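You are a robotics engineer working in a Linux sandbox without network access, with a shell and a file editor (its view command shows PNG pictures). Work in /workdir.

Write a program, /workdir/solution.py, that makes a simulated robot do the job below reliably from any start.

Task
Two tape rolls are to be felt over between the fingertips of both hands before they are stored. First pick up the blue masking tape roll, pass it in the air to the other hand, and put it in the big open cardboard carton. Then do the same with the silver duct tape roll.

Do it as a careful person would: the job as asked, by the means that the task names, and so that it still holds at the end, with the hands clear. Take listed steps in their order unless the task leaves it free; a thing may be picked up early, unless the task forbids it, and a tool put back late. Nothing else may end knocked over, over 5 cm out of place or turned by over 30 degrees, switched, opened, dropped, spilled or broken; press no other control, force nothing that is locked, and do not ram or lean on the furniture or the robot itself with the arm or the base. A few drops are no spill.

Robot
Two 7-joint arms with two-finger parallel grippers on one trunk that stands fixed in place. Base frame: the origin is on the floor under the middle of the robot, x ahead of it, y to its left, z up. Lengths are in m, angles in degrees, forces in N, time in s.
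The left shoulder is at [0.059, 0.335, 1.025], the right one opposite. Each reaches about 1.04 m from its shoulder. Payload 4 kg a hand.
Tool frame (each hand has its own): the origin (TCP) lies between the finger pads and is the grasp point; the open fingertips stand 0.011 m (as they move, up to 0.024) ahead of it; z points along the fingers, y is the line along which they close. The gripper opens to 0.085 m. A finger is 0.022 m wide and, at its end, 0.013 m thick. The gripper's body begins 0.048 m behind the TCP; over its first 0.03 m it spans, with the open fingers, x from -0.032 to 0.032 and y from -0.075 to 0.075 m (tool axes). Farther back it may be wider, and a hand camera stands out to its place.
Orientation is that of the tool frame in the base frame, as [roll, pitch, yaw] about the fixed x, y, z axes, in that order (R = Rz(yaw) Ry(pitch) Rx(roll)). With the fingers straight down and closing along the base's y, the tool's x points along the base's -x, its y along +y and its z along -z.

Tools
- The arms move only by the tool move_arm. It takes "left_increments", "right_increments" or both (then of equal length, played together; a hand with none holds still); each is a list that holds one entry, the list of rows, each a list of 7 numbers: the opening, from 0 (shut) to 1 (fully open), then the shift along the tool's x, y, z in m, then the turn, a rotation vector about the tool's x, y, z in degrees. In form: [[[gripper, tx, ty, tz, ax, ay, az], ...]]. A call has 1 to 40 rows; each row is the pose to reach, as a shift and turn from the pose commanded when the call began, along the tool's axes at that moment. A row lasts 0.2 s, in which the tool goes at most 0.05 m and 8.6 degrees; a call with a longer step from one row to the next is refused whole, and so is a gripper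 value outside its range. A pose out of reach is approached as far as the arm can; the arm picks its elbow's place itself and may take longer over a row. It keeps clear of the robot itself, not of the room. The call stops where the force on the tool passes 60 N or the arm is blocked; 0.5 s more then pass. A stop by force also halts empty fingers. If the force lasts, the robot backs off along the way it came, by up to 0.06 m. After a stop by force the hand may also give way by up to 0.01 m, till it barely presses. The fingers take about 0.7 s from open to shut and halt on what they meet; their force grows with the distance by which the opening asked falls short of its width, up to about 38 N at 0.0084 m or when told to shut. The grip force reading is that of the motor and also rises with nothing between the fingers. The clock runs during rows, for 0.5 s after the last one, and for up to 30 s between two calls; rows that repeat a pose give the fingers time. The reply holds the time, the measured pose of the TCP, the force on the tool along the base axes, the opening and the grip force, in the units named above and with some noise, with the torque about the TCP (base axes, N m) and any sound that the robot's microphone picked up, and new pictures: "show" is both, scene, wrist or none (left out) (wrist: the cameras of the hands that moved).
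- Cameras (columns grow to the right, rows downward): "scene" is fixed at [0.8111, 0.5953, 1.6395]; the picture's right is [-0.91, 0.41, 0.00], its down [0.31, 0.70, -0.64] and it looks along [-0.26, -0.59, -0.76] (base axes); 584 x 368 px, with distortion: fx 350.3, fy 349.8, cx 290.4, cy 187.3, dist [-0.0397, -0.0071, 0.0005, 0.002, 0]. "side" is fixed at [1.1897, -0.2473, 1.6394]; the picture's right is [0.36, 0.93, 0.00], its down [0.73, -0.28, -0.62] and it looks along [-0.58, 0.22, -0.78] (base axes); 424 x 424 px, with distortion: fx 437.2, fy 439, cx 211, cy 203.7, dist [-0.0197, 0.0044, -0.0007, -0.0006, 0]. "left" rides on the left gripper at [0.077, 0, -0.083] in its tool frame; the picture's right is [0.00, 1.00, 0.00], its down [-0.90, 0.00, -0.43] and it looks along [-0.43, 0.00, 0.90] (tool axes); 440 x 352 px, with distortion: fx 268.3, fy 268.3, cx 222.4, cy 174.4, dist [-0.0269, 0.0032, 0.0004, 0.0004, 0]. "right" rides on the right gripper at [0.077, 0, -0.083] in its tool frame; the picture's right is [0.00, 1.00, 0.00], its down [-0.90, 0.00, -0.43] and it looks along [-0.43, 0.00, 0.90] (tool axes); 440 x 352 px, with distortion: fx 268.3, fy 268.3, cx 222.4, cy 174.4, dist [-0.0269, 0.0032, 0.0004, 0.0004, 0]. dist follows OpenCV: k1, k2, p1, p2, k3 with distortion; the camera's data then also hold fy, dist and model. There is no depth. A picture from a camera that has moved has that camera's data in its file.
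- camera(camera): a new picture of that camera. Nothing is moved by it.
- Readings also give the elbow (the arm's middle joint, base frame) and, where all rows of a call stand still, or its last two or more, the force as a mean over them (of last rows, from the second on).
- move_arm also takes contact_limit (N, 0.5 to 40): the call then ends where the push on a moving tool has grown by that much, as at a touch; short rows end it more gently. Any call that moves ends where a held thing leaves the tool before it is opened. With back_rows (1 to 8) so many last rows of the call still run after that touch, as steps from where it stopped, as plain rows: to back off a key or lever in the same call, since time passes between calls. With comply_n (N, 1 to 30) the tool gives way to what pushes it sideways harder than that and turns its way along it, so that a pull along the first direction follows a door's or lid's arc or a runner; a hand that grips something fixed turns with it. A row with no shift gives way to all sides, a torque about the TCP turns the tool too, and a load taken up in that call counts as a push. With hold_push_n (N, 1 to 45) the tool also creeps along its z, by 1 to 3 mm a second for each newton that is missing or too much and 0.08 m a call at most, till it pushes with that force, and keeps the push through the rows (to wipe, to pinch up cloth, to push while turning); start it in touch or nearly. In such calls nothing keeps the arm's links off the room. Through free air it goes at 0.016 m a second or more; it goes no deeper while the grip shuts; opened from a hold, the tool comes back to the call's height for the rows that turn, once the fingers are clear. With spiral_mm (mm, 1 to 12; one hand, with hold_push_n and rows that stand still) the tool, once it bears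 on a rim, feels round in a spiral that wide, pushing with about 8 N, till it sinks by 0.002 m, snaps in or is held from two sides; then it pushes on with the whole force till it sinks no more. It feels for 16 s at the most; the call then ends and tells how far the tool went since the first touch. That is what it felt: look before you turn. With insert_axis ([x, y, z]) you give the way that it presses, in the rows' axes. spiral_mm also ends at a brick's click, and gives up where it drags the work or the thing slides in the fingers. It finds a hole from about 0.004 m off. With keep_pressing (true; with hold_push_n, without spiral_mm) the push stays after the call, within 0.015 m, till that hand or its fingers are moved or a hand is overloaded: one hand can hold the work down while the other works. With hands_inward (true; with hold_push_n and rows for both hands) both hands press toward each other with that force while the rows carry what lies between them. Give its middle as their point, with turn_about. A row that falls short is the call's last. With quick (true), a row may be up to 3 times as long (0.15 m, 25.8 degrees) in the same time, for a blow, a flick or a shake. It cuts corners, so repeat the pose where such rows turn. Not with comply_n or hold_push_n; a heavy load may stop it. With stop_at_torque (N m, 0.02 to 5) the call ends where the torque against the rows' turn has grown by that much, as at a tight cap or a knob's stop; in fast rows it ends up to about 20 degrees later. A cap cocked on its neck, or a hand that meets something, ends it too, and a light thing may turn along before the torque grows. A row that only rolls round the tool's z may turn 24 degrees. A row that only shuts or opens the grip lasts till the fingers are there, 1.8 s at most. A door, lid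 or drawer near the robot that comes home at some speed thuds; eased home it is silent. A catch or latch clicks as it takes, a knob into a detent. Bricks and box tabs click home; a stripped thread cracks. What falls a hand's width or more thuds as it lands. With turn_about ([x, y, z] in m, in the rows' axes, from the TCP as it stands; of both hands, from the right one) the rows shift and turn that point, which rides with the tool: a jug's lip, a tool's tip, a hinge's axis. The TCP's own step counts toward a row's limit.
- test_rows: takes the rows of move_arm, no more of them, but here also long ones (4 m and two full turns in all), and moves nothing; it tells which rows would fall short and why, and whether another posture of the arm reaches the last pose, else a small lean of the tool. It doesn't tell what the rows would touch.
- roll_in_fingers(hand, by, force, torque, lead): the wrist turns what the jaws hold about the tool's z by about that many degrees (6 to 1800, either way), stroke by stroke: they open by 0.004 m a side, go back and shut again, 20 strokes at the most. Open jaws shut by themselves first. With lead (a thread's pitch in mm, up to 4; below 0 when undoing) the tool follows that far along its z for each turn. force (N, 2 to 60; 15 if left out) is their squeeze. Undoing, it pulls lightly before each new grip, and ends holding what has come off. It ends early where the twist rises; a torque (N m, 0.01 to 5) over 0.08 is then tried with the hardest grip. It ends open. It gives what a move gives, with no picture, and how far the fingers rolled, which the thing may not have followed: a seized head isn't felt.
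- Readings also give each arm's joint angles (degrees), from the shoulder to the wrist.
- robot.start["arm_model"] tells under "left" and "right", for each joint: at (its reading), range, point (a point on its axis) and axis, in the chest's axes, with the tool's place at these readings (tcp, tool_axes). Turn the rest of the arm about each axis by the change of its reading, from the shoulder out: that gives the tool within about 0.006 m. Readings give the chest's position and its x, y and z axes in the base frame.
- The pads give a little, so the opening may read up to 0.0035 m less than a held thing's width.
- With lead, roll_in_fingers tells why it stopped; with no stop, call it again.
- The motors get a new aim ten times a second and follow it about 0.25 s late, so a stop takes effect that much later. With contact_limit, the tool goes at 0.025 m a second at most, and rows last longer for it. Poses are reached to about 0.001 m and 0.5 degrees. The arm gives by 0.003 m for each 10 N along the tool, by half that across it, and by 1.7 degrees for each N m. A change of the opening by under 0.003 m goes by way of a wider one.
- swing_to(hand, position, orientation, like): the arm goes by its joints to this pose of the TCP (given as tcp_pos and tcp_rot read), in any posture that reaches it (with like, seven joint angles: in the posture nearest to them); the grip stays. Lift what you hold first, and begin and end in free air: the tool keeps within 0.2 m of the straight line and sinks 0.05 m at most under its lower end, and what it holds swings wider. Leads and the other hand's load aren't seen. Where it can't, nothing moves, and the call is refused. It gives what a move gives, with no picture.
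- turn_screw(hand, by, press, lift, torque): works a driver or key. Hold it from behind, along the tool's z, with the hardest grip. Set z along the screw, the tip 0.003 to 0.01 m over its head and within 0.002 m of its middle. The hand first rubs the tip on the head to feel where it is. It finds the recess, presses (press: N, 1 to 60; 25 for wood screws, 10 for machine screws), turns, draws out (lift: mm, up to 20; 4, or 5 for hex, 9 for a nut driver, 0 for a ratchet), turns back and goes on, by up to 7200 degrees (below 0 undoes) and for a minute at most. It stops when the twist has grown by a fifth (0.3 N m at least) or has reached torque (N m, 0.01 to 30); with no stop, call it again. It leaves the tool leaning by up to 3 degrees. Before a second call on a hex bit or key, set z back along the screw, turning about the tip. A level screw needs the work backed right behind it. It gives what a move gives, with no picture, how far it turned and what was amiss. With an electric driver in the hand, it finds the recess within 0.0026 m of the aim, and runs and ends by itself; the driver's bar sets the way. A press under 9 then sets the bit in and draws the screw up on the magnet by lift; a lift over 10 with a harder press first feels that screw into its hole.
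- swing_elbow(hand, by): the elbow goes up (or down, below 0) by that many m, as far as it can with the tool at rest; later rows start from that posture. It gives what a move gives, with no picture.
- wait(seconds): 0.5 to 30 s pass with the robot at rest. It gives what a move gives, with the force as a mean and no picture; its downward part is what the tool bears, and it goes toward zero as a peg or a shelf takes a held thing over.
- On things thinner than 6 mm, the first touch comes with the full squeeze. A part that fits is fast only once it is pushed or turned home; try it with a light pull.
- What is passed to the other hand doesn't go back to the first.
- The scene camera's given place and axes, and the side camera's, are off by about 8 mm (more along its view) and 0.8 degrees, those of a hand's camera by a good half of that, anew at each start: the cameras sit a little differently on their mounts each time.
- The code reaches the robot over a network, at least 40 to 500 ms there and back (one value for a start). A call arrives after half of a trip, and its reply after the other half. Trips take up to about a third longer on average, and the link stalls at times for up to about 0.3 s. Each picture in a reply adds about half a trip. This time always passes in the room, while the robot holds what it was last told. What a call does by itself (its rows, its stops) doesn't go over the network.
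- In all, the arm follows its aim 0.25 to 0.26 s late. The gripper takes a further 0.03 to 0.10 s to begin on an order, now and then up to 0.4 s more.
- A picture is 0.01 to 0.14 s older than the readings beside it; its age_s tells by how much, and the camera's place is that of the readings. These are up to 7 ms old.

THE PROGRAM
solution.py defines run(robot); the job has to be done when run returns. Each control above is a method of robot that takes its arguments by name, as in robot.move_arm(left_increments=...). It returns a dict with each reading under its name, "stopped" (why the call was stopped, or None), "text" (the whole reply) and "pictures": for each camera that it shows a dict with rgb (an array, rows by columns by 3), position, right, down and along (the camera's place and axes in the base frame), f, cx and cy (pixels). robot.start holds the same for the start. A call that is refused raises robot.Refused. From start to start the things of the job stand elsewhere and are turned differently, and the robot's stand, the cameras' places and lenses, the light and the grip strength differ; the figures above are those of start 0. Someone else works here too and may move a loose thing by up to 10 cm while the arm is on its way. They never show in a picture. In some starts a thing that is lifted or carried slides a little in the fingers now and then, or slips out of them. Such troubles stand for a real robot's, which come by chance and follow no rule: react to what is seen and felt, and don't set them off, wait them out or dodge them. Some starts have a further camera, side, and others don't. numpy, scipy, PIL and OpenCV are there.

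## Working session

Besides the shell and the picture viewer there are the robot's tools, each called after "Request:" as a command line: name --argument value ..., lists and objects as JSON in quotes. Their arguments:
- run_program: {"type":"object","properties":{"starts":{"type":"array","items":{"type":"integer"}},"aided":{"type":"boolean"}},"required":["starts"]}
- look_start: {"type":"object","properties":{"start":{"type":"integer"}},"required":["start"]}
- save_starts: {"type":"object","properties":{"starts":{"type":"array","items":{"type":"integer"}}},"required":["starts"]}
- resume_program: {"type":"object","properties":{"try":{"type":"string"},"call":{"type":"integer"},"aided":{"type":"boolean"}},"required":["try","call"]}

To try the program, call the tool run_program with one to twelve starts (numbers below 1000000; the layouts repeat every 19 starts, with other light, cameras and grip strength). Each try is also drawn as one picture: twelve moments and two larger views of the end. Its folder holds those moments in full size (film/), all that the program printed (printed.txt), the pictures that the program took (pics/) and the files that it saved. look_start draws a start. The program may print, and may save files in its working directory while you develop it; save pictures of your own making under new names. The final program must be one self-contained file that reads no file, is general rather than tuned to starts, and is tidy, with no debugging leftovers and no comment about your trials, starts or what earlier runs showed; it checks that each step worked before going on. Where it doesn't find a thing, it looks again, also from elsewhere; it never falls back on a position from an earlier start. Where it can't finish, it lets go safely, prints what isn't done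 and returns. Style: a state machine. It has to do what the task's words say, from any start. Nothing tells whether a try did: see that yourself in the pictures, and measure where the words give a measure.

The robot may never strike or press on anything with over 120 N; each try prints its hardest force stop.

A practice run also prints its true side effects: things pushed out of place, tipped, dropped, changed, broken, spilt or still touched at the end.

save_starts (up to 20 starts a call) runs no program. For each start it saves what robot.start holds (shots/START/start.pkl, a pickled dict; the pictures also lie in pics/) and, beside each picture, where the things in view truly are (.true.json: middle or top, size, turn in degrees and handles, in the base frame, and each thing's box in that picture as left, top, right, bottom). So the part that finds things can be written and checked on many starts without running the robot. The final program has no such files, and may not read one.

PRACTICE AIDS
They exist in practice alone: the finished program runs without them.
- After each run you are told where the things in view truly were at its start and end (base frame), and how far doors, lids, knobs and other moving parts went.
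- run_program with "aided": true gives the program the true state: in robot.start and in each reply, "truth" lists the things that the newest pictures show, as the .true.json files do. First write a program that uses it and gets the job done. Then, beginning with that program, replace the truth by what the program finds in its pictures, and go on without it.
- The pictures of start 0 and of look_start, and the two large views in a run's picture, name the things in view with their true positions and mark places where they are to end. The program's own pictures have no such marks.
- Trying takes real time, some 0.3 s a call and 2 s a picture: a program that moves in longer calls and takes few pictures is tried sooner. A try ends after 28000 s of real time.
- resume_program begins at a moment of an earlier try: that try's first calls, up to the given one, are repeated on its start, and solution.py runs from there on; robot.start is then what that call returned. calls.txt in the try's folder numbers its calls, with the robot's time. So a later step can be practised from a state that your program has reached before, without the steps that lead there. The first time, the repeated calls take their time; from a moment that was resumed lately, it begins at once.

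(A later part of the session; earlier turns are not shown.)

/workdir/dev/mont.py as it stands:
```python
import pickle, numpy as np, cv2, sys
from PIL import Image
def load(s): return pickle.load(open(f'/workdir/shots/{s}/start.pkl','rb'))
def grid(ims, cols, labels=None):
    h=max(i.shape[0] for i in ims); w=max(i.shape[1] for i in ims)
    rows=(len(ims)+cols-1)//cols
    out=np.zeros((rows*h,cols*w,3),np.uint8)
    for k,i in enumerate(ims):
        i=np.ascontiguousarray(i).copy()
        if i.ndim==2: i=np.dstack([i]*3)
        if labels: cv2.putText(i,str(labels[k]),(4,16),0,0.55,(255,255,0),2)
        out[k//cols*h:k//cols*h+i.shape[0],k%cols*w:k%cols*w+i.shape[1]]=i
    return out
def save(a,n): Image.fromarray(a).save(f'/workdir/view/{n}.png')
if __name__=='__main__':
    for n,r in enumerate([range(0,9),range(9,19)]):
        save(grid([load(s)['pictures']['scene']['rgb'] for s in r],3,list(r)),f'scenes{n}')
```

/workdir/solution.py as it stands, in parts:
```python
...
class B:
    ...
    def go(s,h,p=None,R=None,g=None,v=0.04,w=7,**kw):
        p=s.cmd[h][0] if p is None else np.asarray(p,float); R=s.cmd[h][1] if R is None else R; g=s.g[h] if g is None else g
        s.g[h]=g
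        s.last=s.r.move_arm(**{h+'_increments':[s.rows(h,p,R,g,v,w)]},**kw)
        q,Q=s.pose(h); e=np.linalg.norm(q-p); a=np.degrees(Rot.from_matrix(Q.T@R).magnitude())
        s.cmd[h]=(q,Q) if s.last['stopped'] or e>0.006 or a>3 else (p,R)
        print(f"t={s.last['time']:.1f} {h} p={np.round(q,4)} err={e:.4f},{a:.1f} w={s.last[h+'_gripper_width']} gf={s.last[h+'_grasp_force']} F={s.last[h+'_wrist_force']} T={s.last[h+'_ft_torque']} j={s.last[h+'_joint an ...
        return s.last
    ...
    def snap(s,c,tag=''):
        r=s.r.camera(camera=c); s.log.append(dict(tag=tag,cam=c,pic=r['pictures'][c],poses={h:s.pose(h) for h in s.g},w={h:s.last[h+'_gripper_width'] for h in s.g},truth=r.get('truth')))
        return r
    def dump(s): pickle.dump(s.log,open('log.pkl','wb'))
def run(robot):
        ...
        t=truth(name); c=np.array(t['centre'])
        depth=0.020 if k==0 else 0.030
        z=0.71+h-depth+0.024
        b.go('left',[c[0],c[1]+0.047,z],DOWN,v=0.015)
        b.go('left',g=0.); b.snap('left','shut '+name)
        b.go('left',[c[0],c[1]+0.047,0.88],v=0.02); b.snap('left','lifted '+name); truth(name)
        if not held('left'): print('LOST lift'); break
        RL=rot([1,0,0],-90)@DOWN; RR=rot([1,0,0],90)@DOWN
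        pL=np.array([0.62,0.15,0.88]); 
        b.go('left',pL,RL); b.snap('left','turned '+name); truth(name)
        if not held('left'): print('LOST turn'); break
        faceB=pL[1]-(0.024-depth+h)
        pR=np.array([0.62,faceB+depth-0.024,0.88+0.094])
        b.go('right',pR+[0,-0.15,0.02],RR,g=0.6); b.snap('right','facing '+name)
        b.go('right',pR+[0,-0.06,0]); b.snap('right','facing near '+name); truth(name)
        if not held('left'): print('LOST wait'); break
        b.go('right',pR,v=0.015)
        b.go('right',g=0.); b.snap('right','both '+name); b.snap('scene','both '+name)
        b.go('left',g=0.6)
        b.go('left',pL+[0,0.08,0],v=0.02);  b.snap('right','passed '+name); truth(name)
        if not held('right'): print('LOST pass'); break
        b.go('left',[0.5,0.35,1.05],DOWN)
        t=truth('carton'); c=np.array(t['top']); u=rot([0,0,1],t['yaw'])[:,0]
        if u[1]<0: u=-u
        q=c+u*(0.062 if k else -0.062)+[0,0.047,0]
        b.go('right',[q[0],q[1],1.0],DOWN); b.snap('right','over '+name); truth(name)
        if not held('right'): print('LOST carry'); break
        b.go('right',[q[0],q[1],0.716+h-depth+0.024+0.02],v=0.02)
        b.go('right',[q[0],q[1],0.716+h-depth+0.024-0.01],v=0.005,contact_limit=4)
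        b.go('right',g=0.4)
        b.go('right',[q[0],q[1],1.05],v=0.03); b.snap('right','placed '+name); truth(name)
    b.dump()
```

```bash
cd /workdir && cut -c1-260 runs/003_start0/printed.txt | head -44; python3 -c "
import sys; sys.path.insert(0,'dev')
from mont import *
L=pickle.load(open('runs/003_start0/log.pkl','rb'))
L=[l for l in L if l['cam']!='scene']
save(grid([l['pic']['rgb'] for l in L[:11]]+[l['pic']['rgb'] for l in L[12:21]],4,[l['tag'] for l in L[:11]+L[12:21]]),'a')
"
```

```text
   TRUE masking tape [0.627, 0.144, 0.722] 0 86.0
t=2.1 left p=[0.627  0.1899 0.9306] err=0.0013,0.2 w=0.0511 gf=0.2 F=[0.4, 0.3, 0.3] T=[0.02, 0.0, 0.02] j=[-1.7, 47.0, -33.8, 63.9, 24.7, 75.9, 150.7] stop=None
   TRUE masking tape [0.627, 0.144, 0.722] 0 86.0
t=3.8 left p=[0.6274 0.1899 0.8002] err=0.0012,0.0 w=0.0511 gf=0.1 F=[0.0, 0.3, 0.2] T=[-0.02, -0.02, -0.02] j=[-1.3, 55.2, -30.7, 73.2, 29.2, 59.3, 146.7] stop=None
   TRUE masking tape [0.627, 0.144, 0.722] 0 86.0
t=5.7 left p=[0.6262 0.191  0.7382] err=0.0011,0.1 w=0.0511 gf=0.0 F=[0.7, 0.1, -0.1] T=[-0.06, 0.0, 0.01] j=[-0.6, 60.3, -28.7, 74.9, 31.7, 52.7, 144.9] stop=None
t=6.9 left p=[0.6262 0.191  0.739 ] err=0.0008,0.0 w=0.0192 gf=37.9 F=[0.4, -0.2, -0.9] T=[0.04, 0.02, 0.0] j=[-0.7, 60.2, -28.8, 75.0, 31.7, 52.7, 145.0] stop=None
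t=9.2 left p=[0.627  0.191  0.8803] err=0.0003,0.1 w=0.0192 gf=37.6 F=[0.5, 0.1, -0.7] T=[0.03, -0.03, 0.02] j=[-2.1, 49.8, -33.5, 68.6, 26.9, 69.2, 148.7] stop=None
   TRUE masking tape [0.627, 0.145, 0.864] 0 85.0
t=12.7 left p=[0.6197 0.1505 0.8799] err=0.0006,0.2 w=0.0192 gf=37.5 F=[-0.1, 0.5, -1.4] T=[0.03, 0.0, 0.01] j=[-41.7, 115.2, -103.6, 71.9, 30.0, 64.0, 175.3] stop=None
   TRUE masking tape [0.62, 0.134, 0.926] 90 0.0
t=16.3 right p=[ 0.6204 -0.0325  0.9942] err=0.0007,0.2 w=0.0512 gf=0.1 F=[0.1, -0.5, 0.0] T=[0.0, 0.02, 0.0] j=[-33.0, 98.1, -94.4, 79.8, 11.6, 44.0, 176.1] stop=None
t=17.7 right p=[0.6202 0.0579 0.9739] err=0.0009,0.2 w=0.0512 gf=0.2 F=[0.6, -0.4, 0.5] T=[0.02, -0.01, 0.03] j=[-22.7, 104.1, -100.4, 78.2, 25.2, 37.4, 168.6] stop=None
   TRUE masking tape [0.62, 0.134, 0.926] 90 1.0
t=19.3 right p=[0.6211 0.1171 0.9737] err=0.0011,0.1 w=0.0512 gf=0.0 F=[0.8, 0.0, 0.3] T=[-0.02, -0.02, 0.03] j=[-15.5, 104.7, -102.5, 75.3, 29.6, 33.9, 165.7] stop=None
t=20.5 right p=[0.6201 0.1173 0.973 ] err=0.0010,0.2 w=0.0193 gf=37.2 F=[-0.4, -0.6, -0.4] T=[-0.05, 0.09, -0.01] j=[-15.5, 104.7, -102.4, 75.4, 29.5, 33.9, 165.6] stop=None
t=22.0 left p=[0.6199 0.1501 0.8796] err=0.0004,0.1 w=0.0512 gf=0.1 F=[-0.1, 0.8, 0.8] T=[-0.05, 0.02, -0.01] j=[-41.7, 115.1, -103.5, 71.9, 30.0, 64.0, 175.6] stop=None
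t=23.4 left p=[0.6198 0.2314 0.8806] err=0.0015,0.0 w=0.0512 gf=0.0 F=[0.1, 0.0, 0.2] T=[-0.01, 0.01, 0.04] j=[-46.1, 115.3, -107.9, 65.8, 31.5, 75.6, 175.4] stop=None
   TRUE masking tape [0.62, 0.134, 0.927] 90 0.0
t=26.9 left p=[0.5    0.3516 1.0506] err=0.0017,0.4 w=0.0512 gf=0.0 F=[0.4, 0.7, 0.5] T=[-0.03, -0.01, -0.02] j=[-45.6, 47.8, -93.4, 82.0, 48.4, 97.7, 139.1] stop=None
   TRUE carton [0.664, -0.269, 0.716] None 83.0
t=30.2 right p=[ 0.6562 -0.2843  1.0024] err=0.0025,0.3 w=0.0193 gf=37.8 F=[-0.5, 1.6, -1.0] T=[-0.02, 0.01, 0.02] j=[-17.0, 55.3, -67.6, 50.5, 50.1, 96.7, 150.9] stop=None
   TRUE masking tape [0.655, -0.331, 0.985] 180 -85.0
t=33.7 right p=[ 0.6563 -0.283   0.7643] err=0.0009,0.2 w=0.0193 gf=37.1 F=[0.0, -0.4, -0.8] T=[0.04, -0.02, 0.02] j=[-20.4, 70.5, -60.4, 70.2, 60.2, 71.0, 140.4] stop=None
t=35.6 right p=[ 0.6561 -0.2831  0.7447] err=0.0097,0.1 w=0.0193 gf=38.0 F=[0.7, 0.6, 0.0] T=[0.06, 0.07, -0.02] j=[-20.1, 71.9, -59.2, 70.4, 60.9, 69.3, 140.1] stop=stopped in row 7 (right hand): the force on the tool changed by as much as was asked; the comm
t=36.6 right p=[ 0.6561 -0.2831  0.7446] err=0.0001,0.1 w=0.0345 gf=0.0 F=[-0.4, 1.2, 0.1] T=[-0.01, 0.04, 0.02] j=[-20.1, 71.9, -59.2, 70.4, 60.9, 69.3, 140.1] stop=None
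t=39.4 right p=[ 0.6567 -0.2849  1.0507] err=0.0016,0.1 w=0.0345 gf=0.1 F=[0.1, -0.3, -0.9] T=[0.04, 0.06, 0.01] j=[-13.5, 53.2, -66.1, 41.2, 48.9, 103.6, 155.1] stop=None
   TRUE masking tape [0.656, -0.329, 0.728] 180 -85.0
   TRUE duct tape [0.673, 0.316, 0.734] 0 76.0
t=41.7 left p=[0.6733 0.3634 0.9309] err=0.0010,0.2 w=0.0512 gf=0.0 F=[0.2, -0.5, 0.2] T=[0.03, 0.0, -0.03] j=[-26.2, 65.2, -77.7, 54.3, 62.8, 95.1, 153.3] stop=None
   TRUE duct tape [0.673, 0.316, 0.734] 0 76.0
t=43.5 left p=[0.6735 0.3639 0.8009] err=0.0014,0.2 w=0.0512 gf=0.1 F=[-0.3, -1.0, -0.2] T=[0.03, -0.04, 0.02] j=[-28.7, 74.5, -74.0, 64.4, 69.1, 82.7, 147.8] stop=None
   TRUE duct tape [0.673, 0.316, 0.734] 0 76.0
t=45.2 left p=[0.6733 0.3647 0.7533] err=0.0022,0.2 w=0.0512 gf=0.0 F=[-0.3, 0.6, -0.3] T=[0.01, -0.04, 0.03] j=[-28.9, 78.4, -72.4, 65.8, 72.0, 79.1, 146.5] stop=None
t=46.4 left p=[0.6743 0.3644 0.7534] err=0.0024,0.2 w=0.0182 gf=37.4 F=[-0.4, -0.4, 0.8] T=[0.03, 0.07, 0.0] j=[-28.9, 78.4, -72.4, 65.7, 71.9, 79.0, 146.6] stop=None
t=48.5 left p=[0.674  0.3637 0.8813] err=0.0018,0.2 w=0.0182 gf=38.2 F=[0.2, -0.5, -2.7] T=[0.11, -0.01, -0.01] j=[-27.6, 68.4, -76.4, 59.4, 64.9, 89.8, 150.7] stop=None
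   TRUE duct tape [0.674, 0.318, 0.861] 0 76.0
t=52.1 left p=[0.6209 0.1516 0.8799] err=0.0018,0.4 w=0.0182 gf=37.9 F=[-0.1, 0.4, -2.6] T=[0.05, -0.04, 0.01] j=[-41.1, 117.1, -107.3, 71.7, 33.8, 65.3, 173.5] stop=None
   TRUE duct tape [0.62, 0.132, 0.926] 90 -1.0
t=55.6 right p=[ 0.6199 -0.0375  0.9952] err=0.0019,0.2 w=0.0515 gf=0.0 F=[0.6, 0.0, 0.3] T=[-0.03, -0.03, -0.03] j=[-32.5, 103.4, -102.8, 79.9, 24.9, 46.4, 166.6] stop=None
t=57.0 right p=[0.62   0.0528 0.9744] err=0.0013,0.2 w=0.0515 gf=0.0 F=[1.3, 0.4, 0.0] T=[-0.01, 0.02, 0.02] j=[-23.1, 104.6, -101.4, 78.3, 26.7, 38.2, 167.4] stop=None
   TRUE duct tape [0.621, 0.132, 0.927] 90 0.0
t=58.6 right p=[0.6201 0.1136 0.9754] err=0.0015,0.2 w=0.0515 gf=0.1 F=[0.6, -0.2, 0.7] T=[0.02, 0.01, 0.06] j=[-16.1, 104.0, -101.4, 75.6, 27.3, 33.7, 167.1] stop=None
t=60.6 right p=[0.6191 0.1134 0.9744] err=0.0012,0.2 w=0.0187 gf=37.6 F=[0.4, 0.5, -1.8] T=[-0.13, -0.04, -0.02] j=[-16.2, 103.8, -101.1, 75.9, 27.4, 33.5, 166.9] stop=None
```

View /workdir/view/a.png

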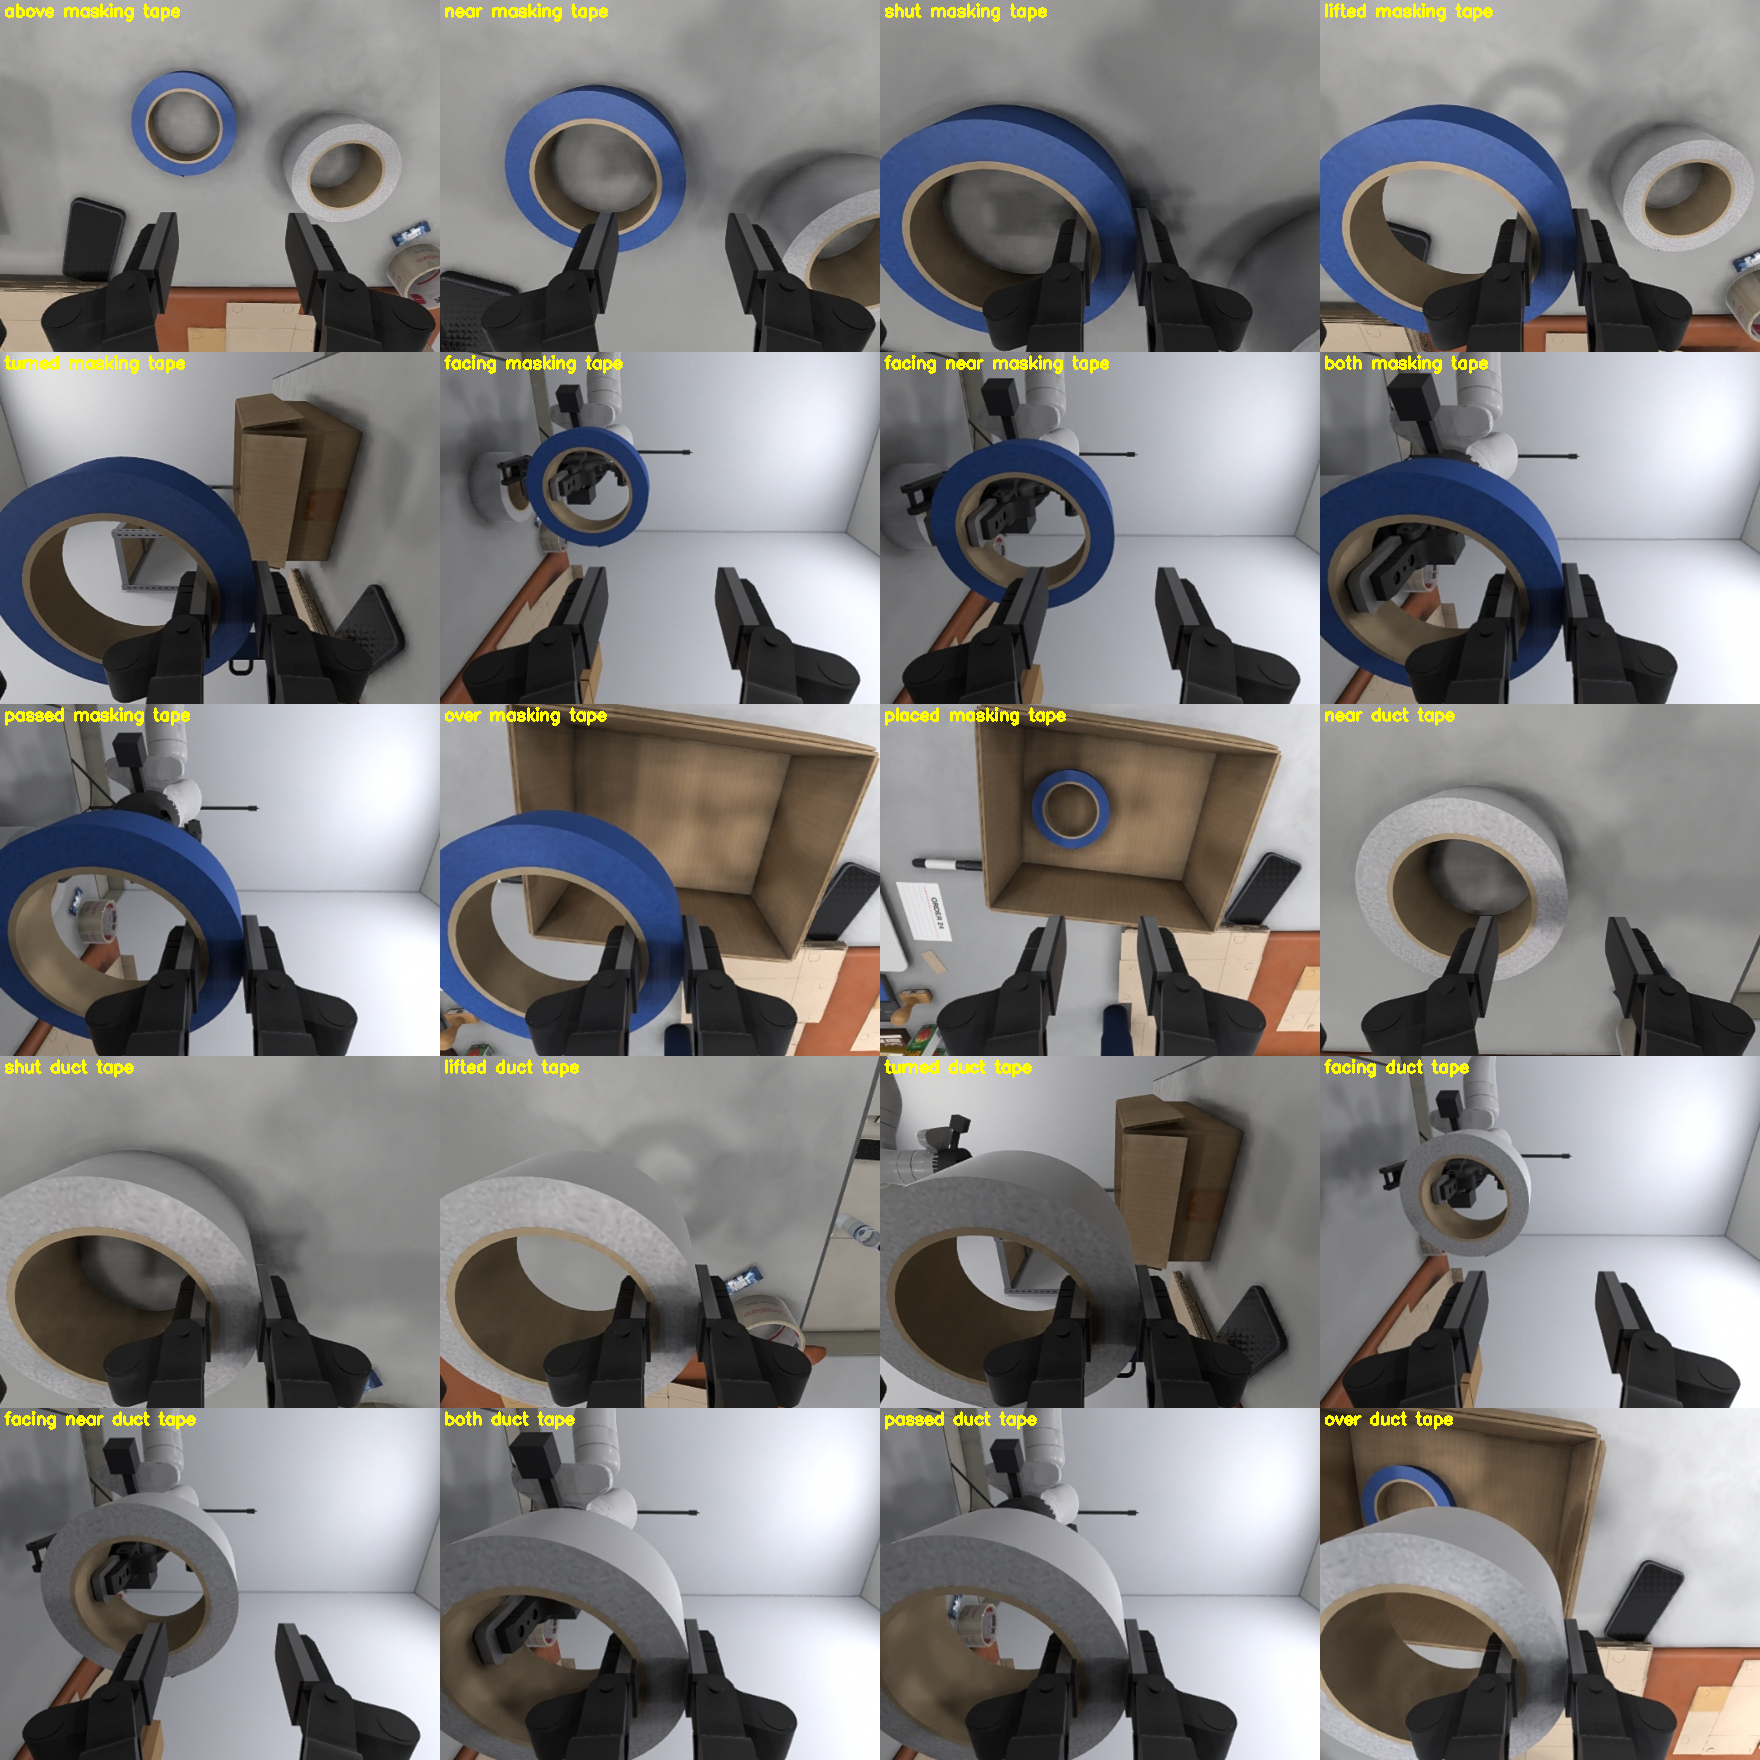

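View /workdir/runs/003_start0/film.png

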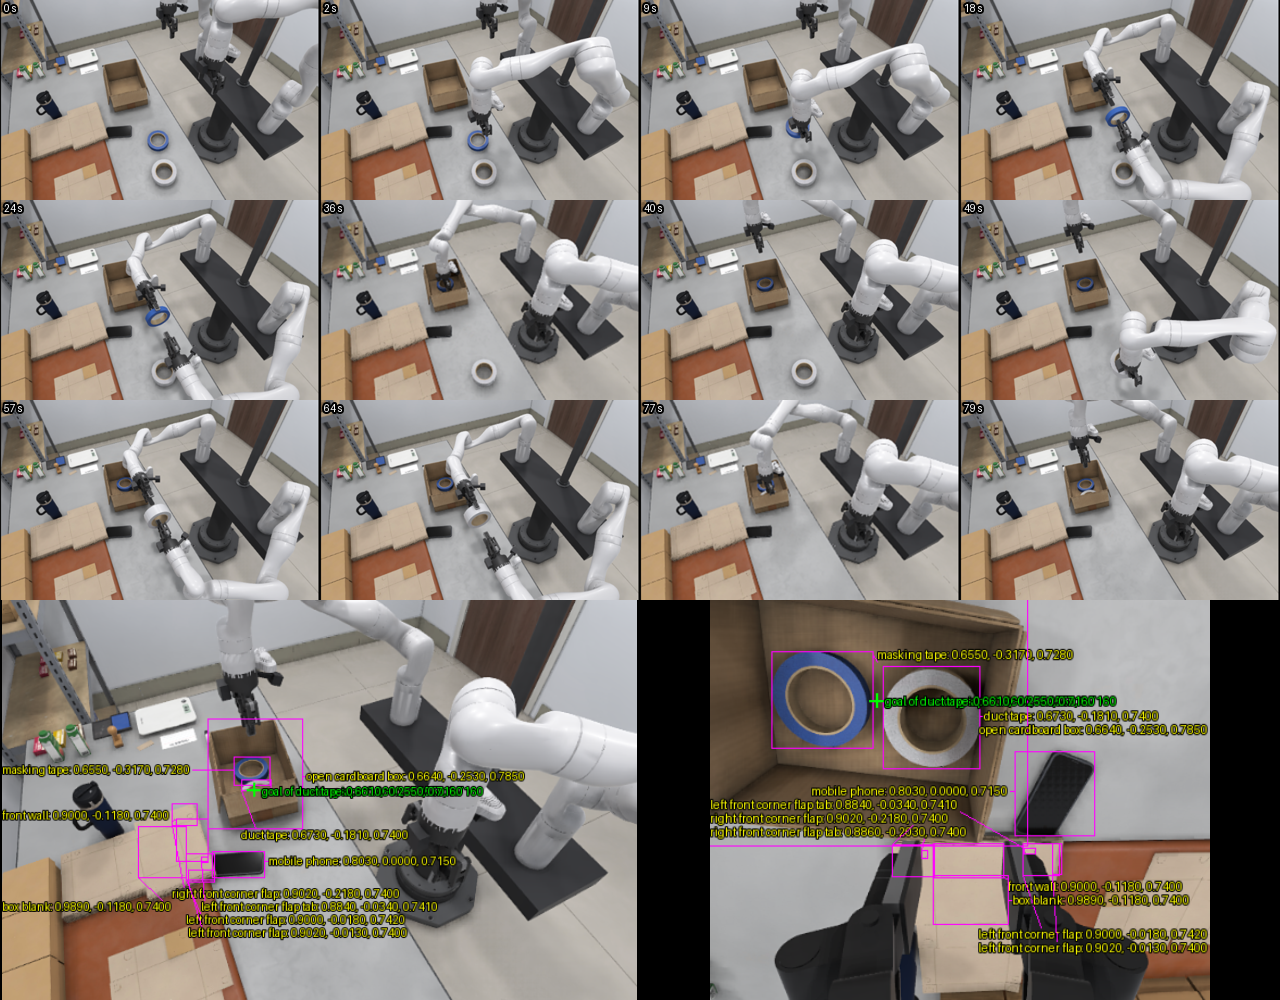

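```bash
cd /workdir && python3 - <<'E'
s=open('solution.py').read()
s=s.replace("q=c+u*(0.062 if k else -0.062)+[0,0.047,0]","q=c+[0.02,0.0,0]")
s=s.replace("b.go('right',[q[0],q[1],0.716+h-depth+0.024+0.02],v=0.02)\n","b.go('right',[q[0],q[1],0.90],v=0.02)\n")
s=s.replace("pL=np.array([0.62,0.15,0.88])","pL=np.array([0.62,0.15,0.92])").replace("0.88+0.094","0.92+0.094")
s=s.replace("    b.dump()\n","    b.snap('scene','end'); b.dump()\n    for i in range(30): print()\n")
open('solution.py','w').write(s)
E
```

```text
(no output)
```

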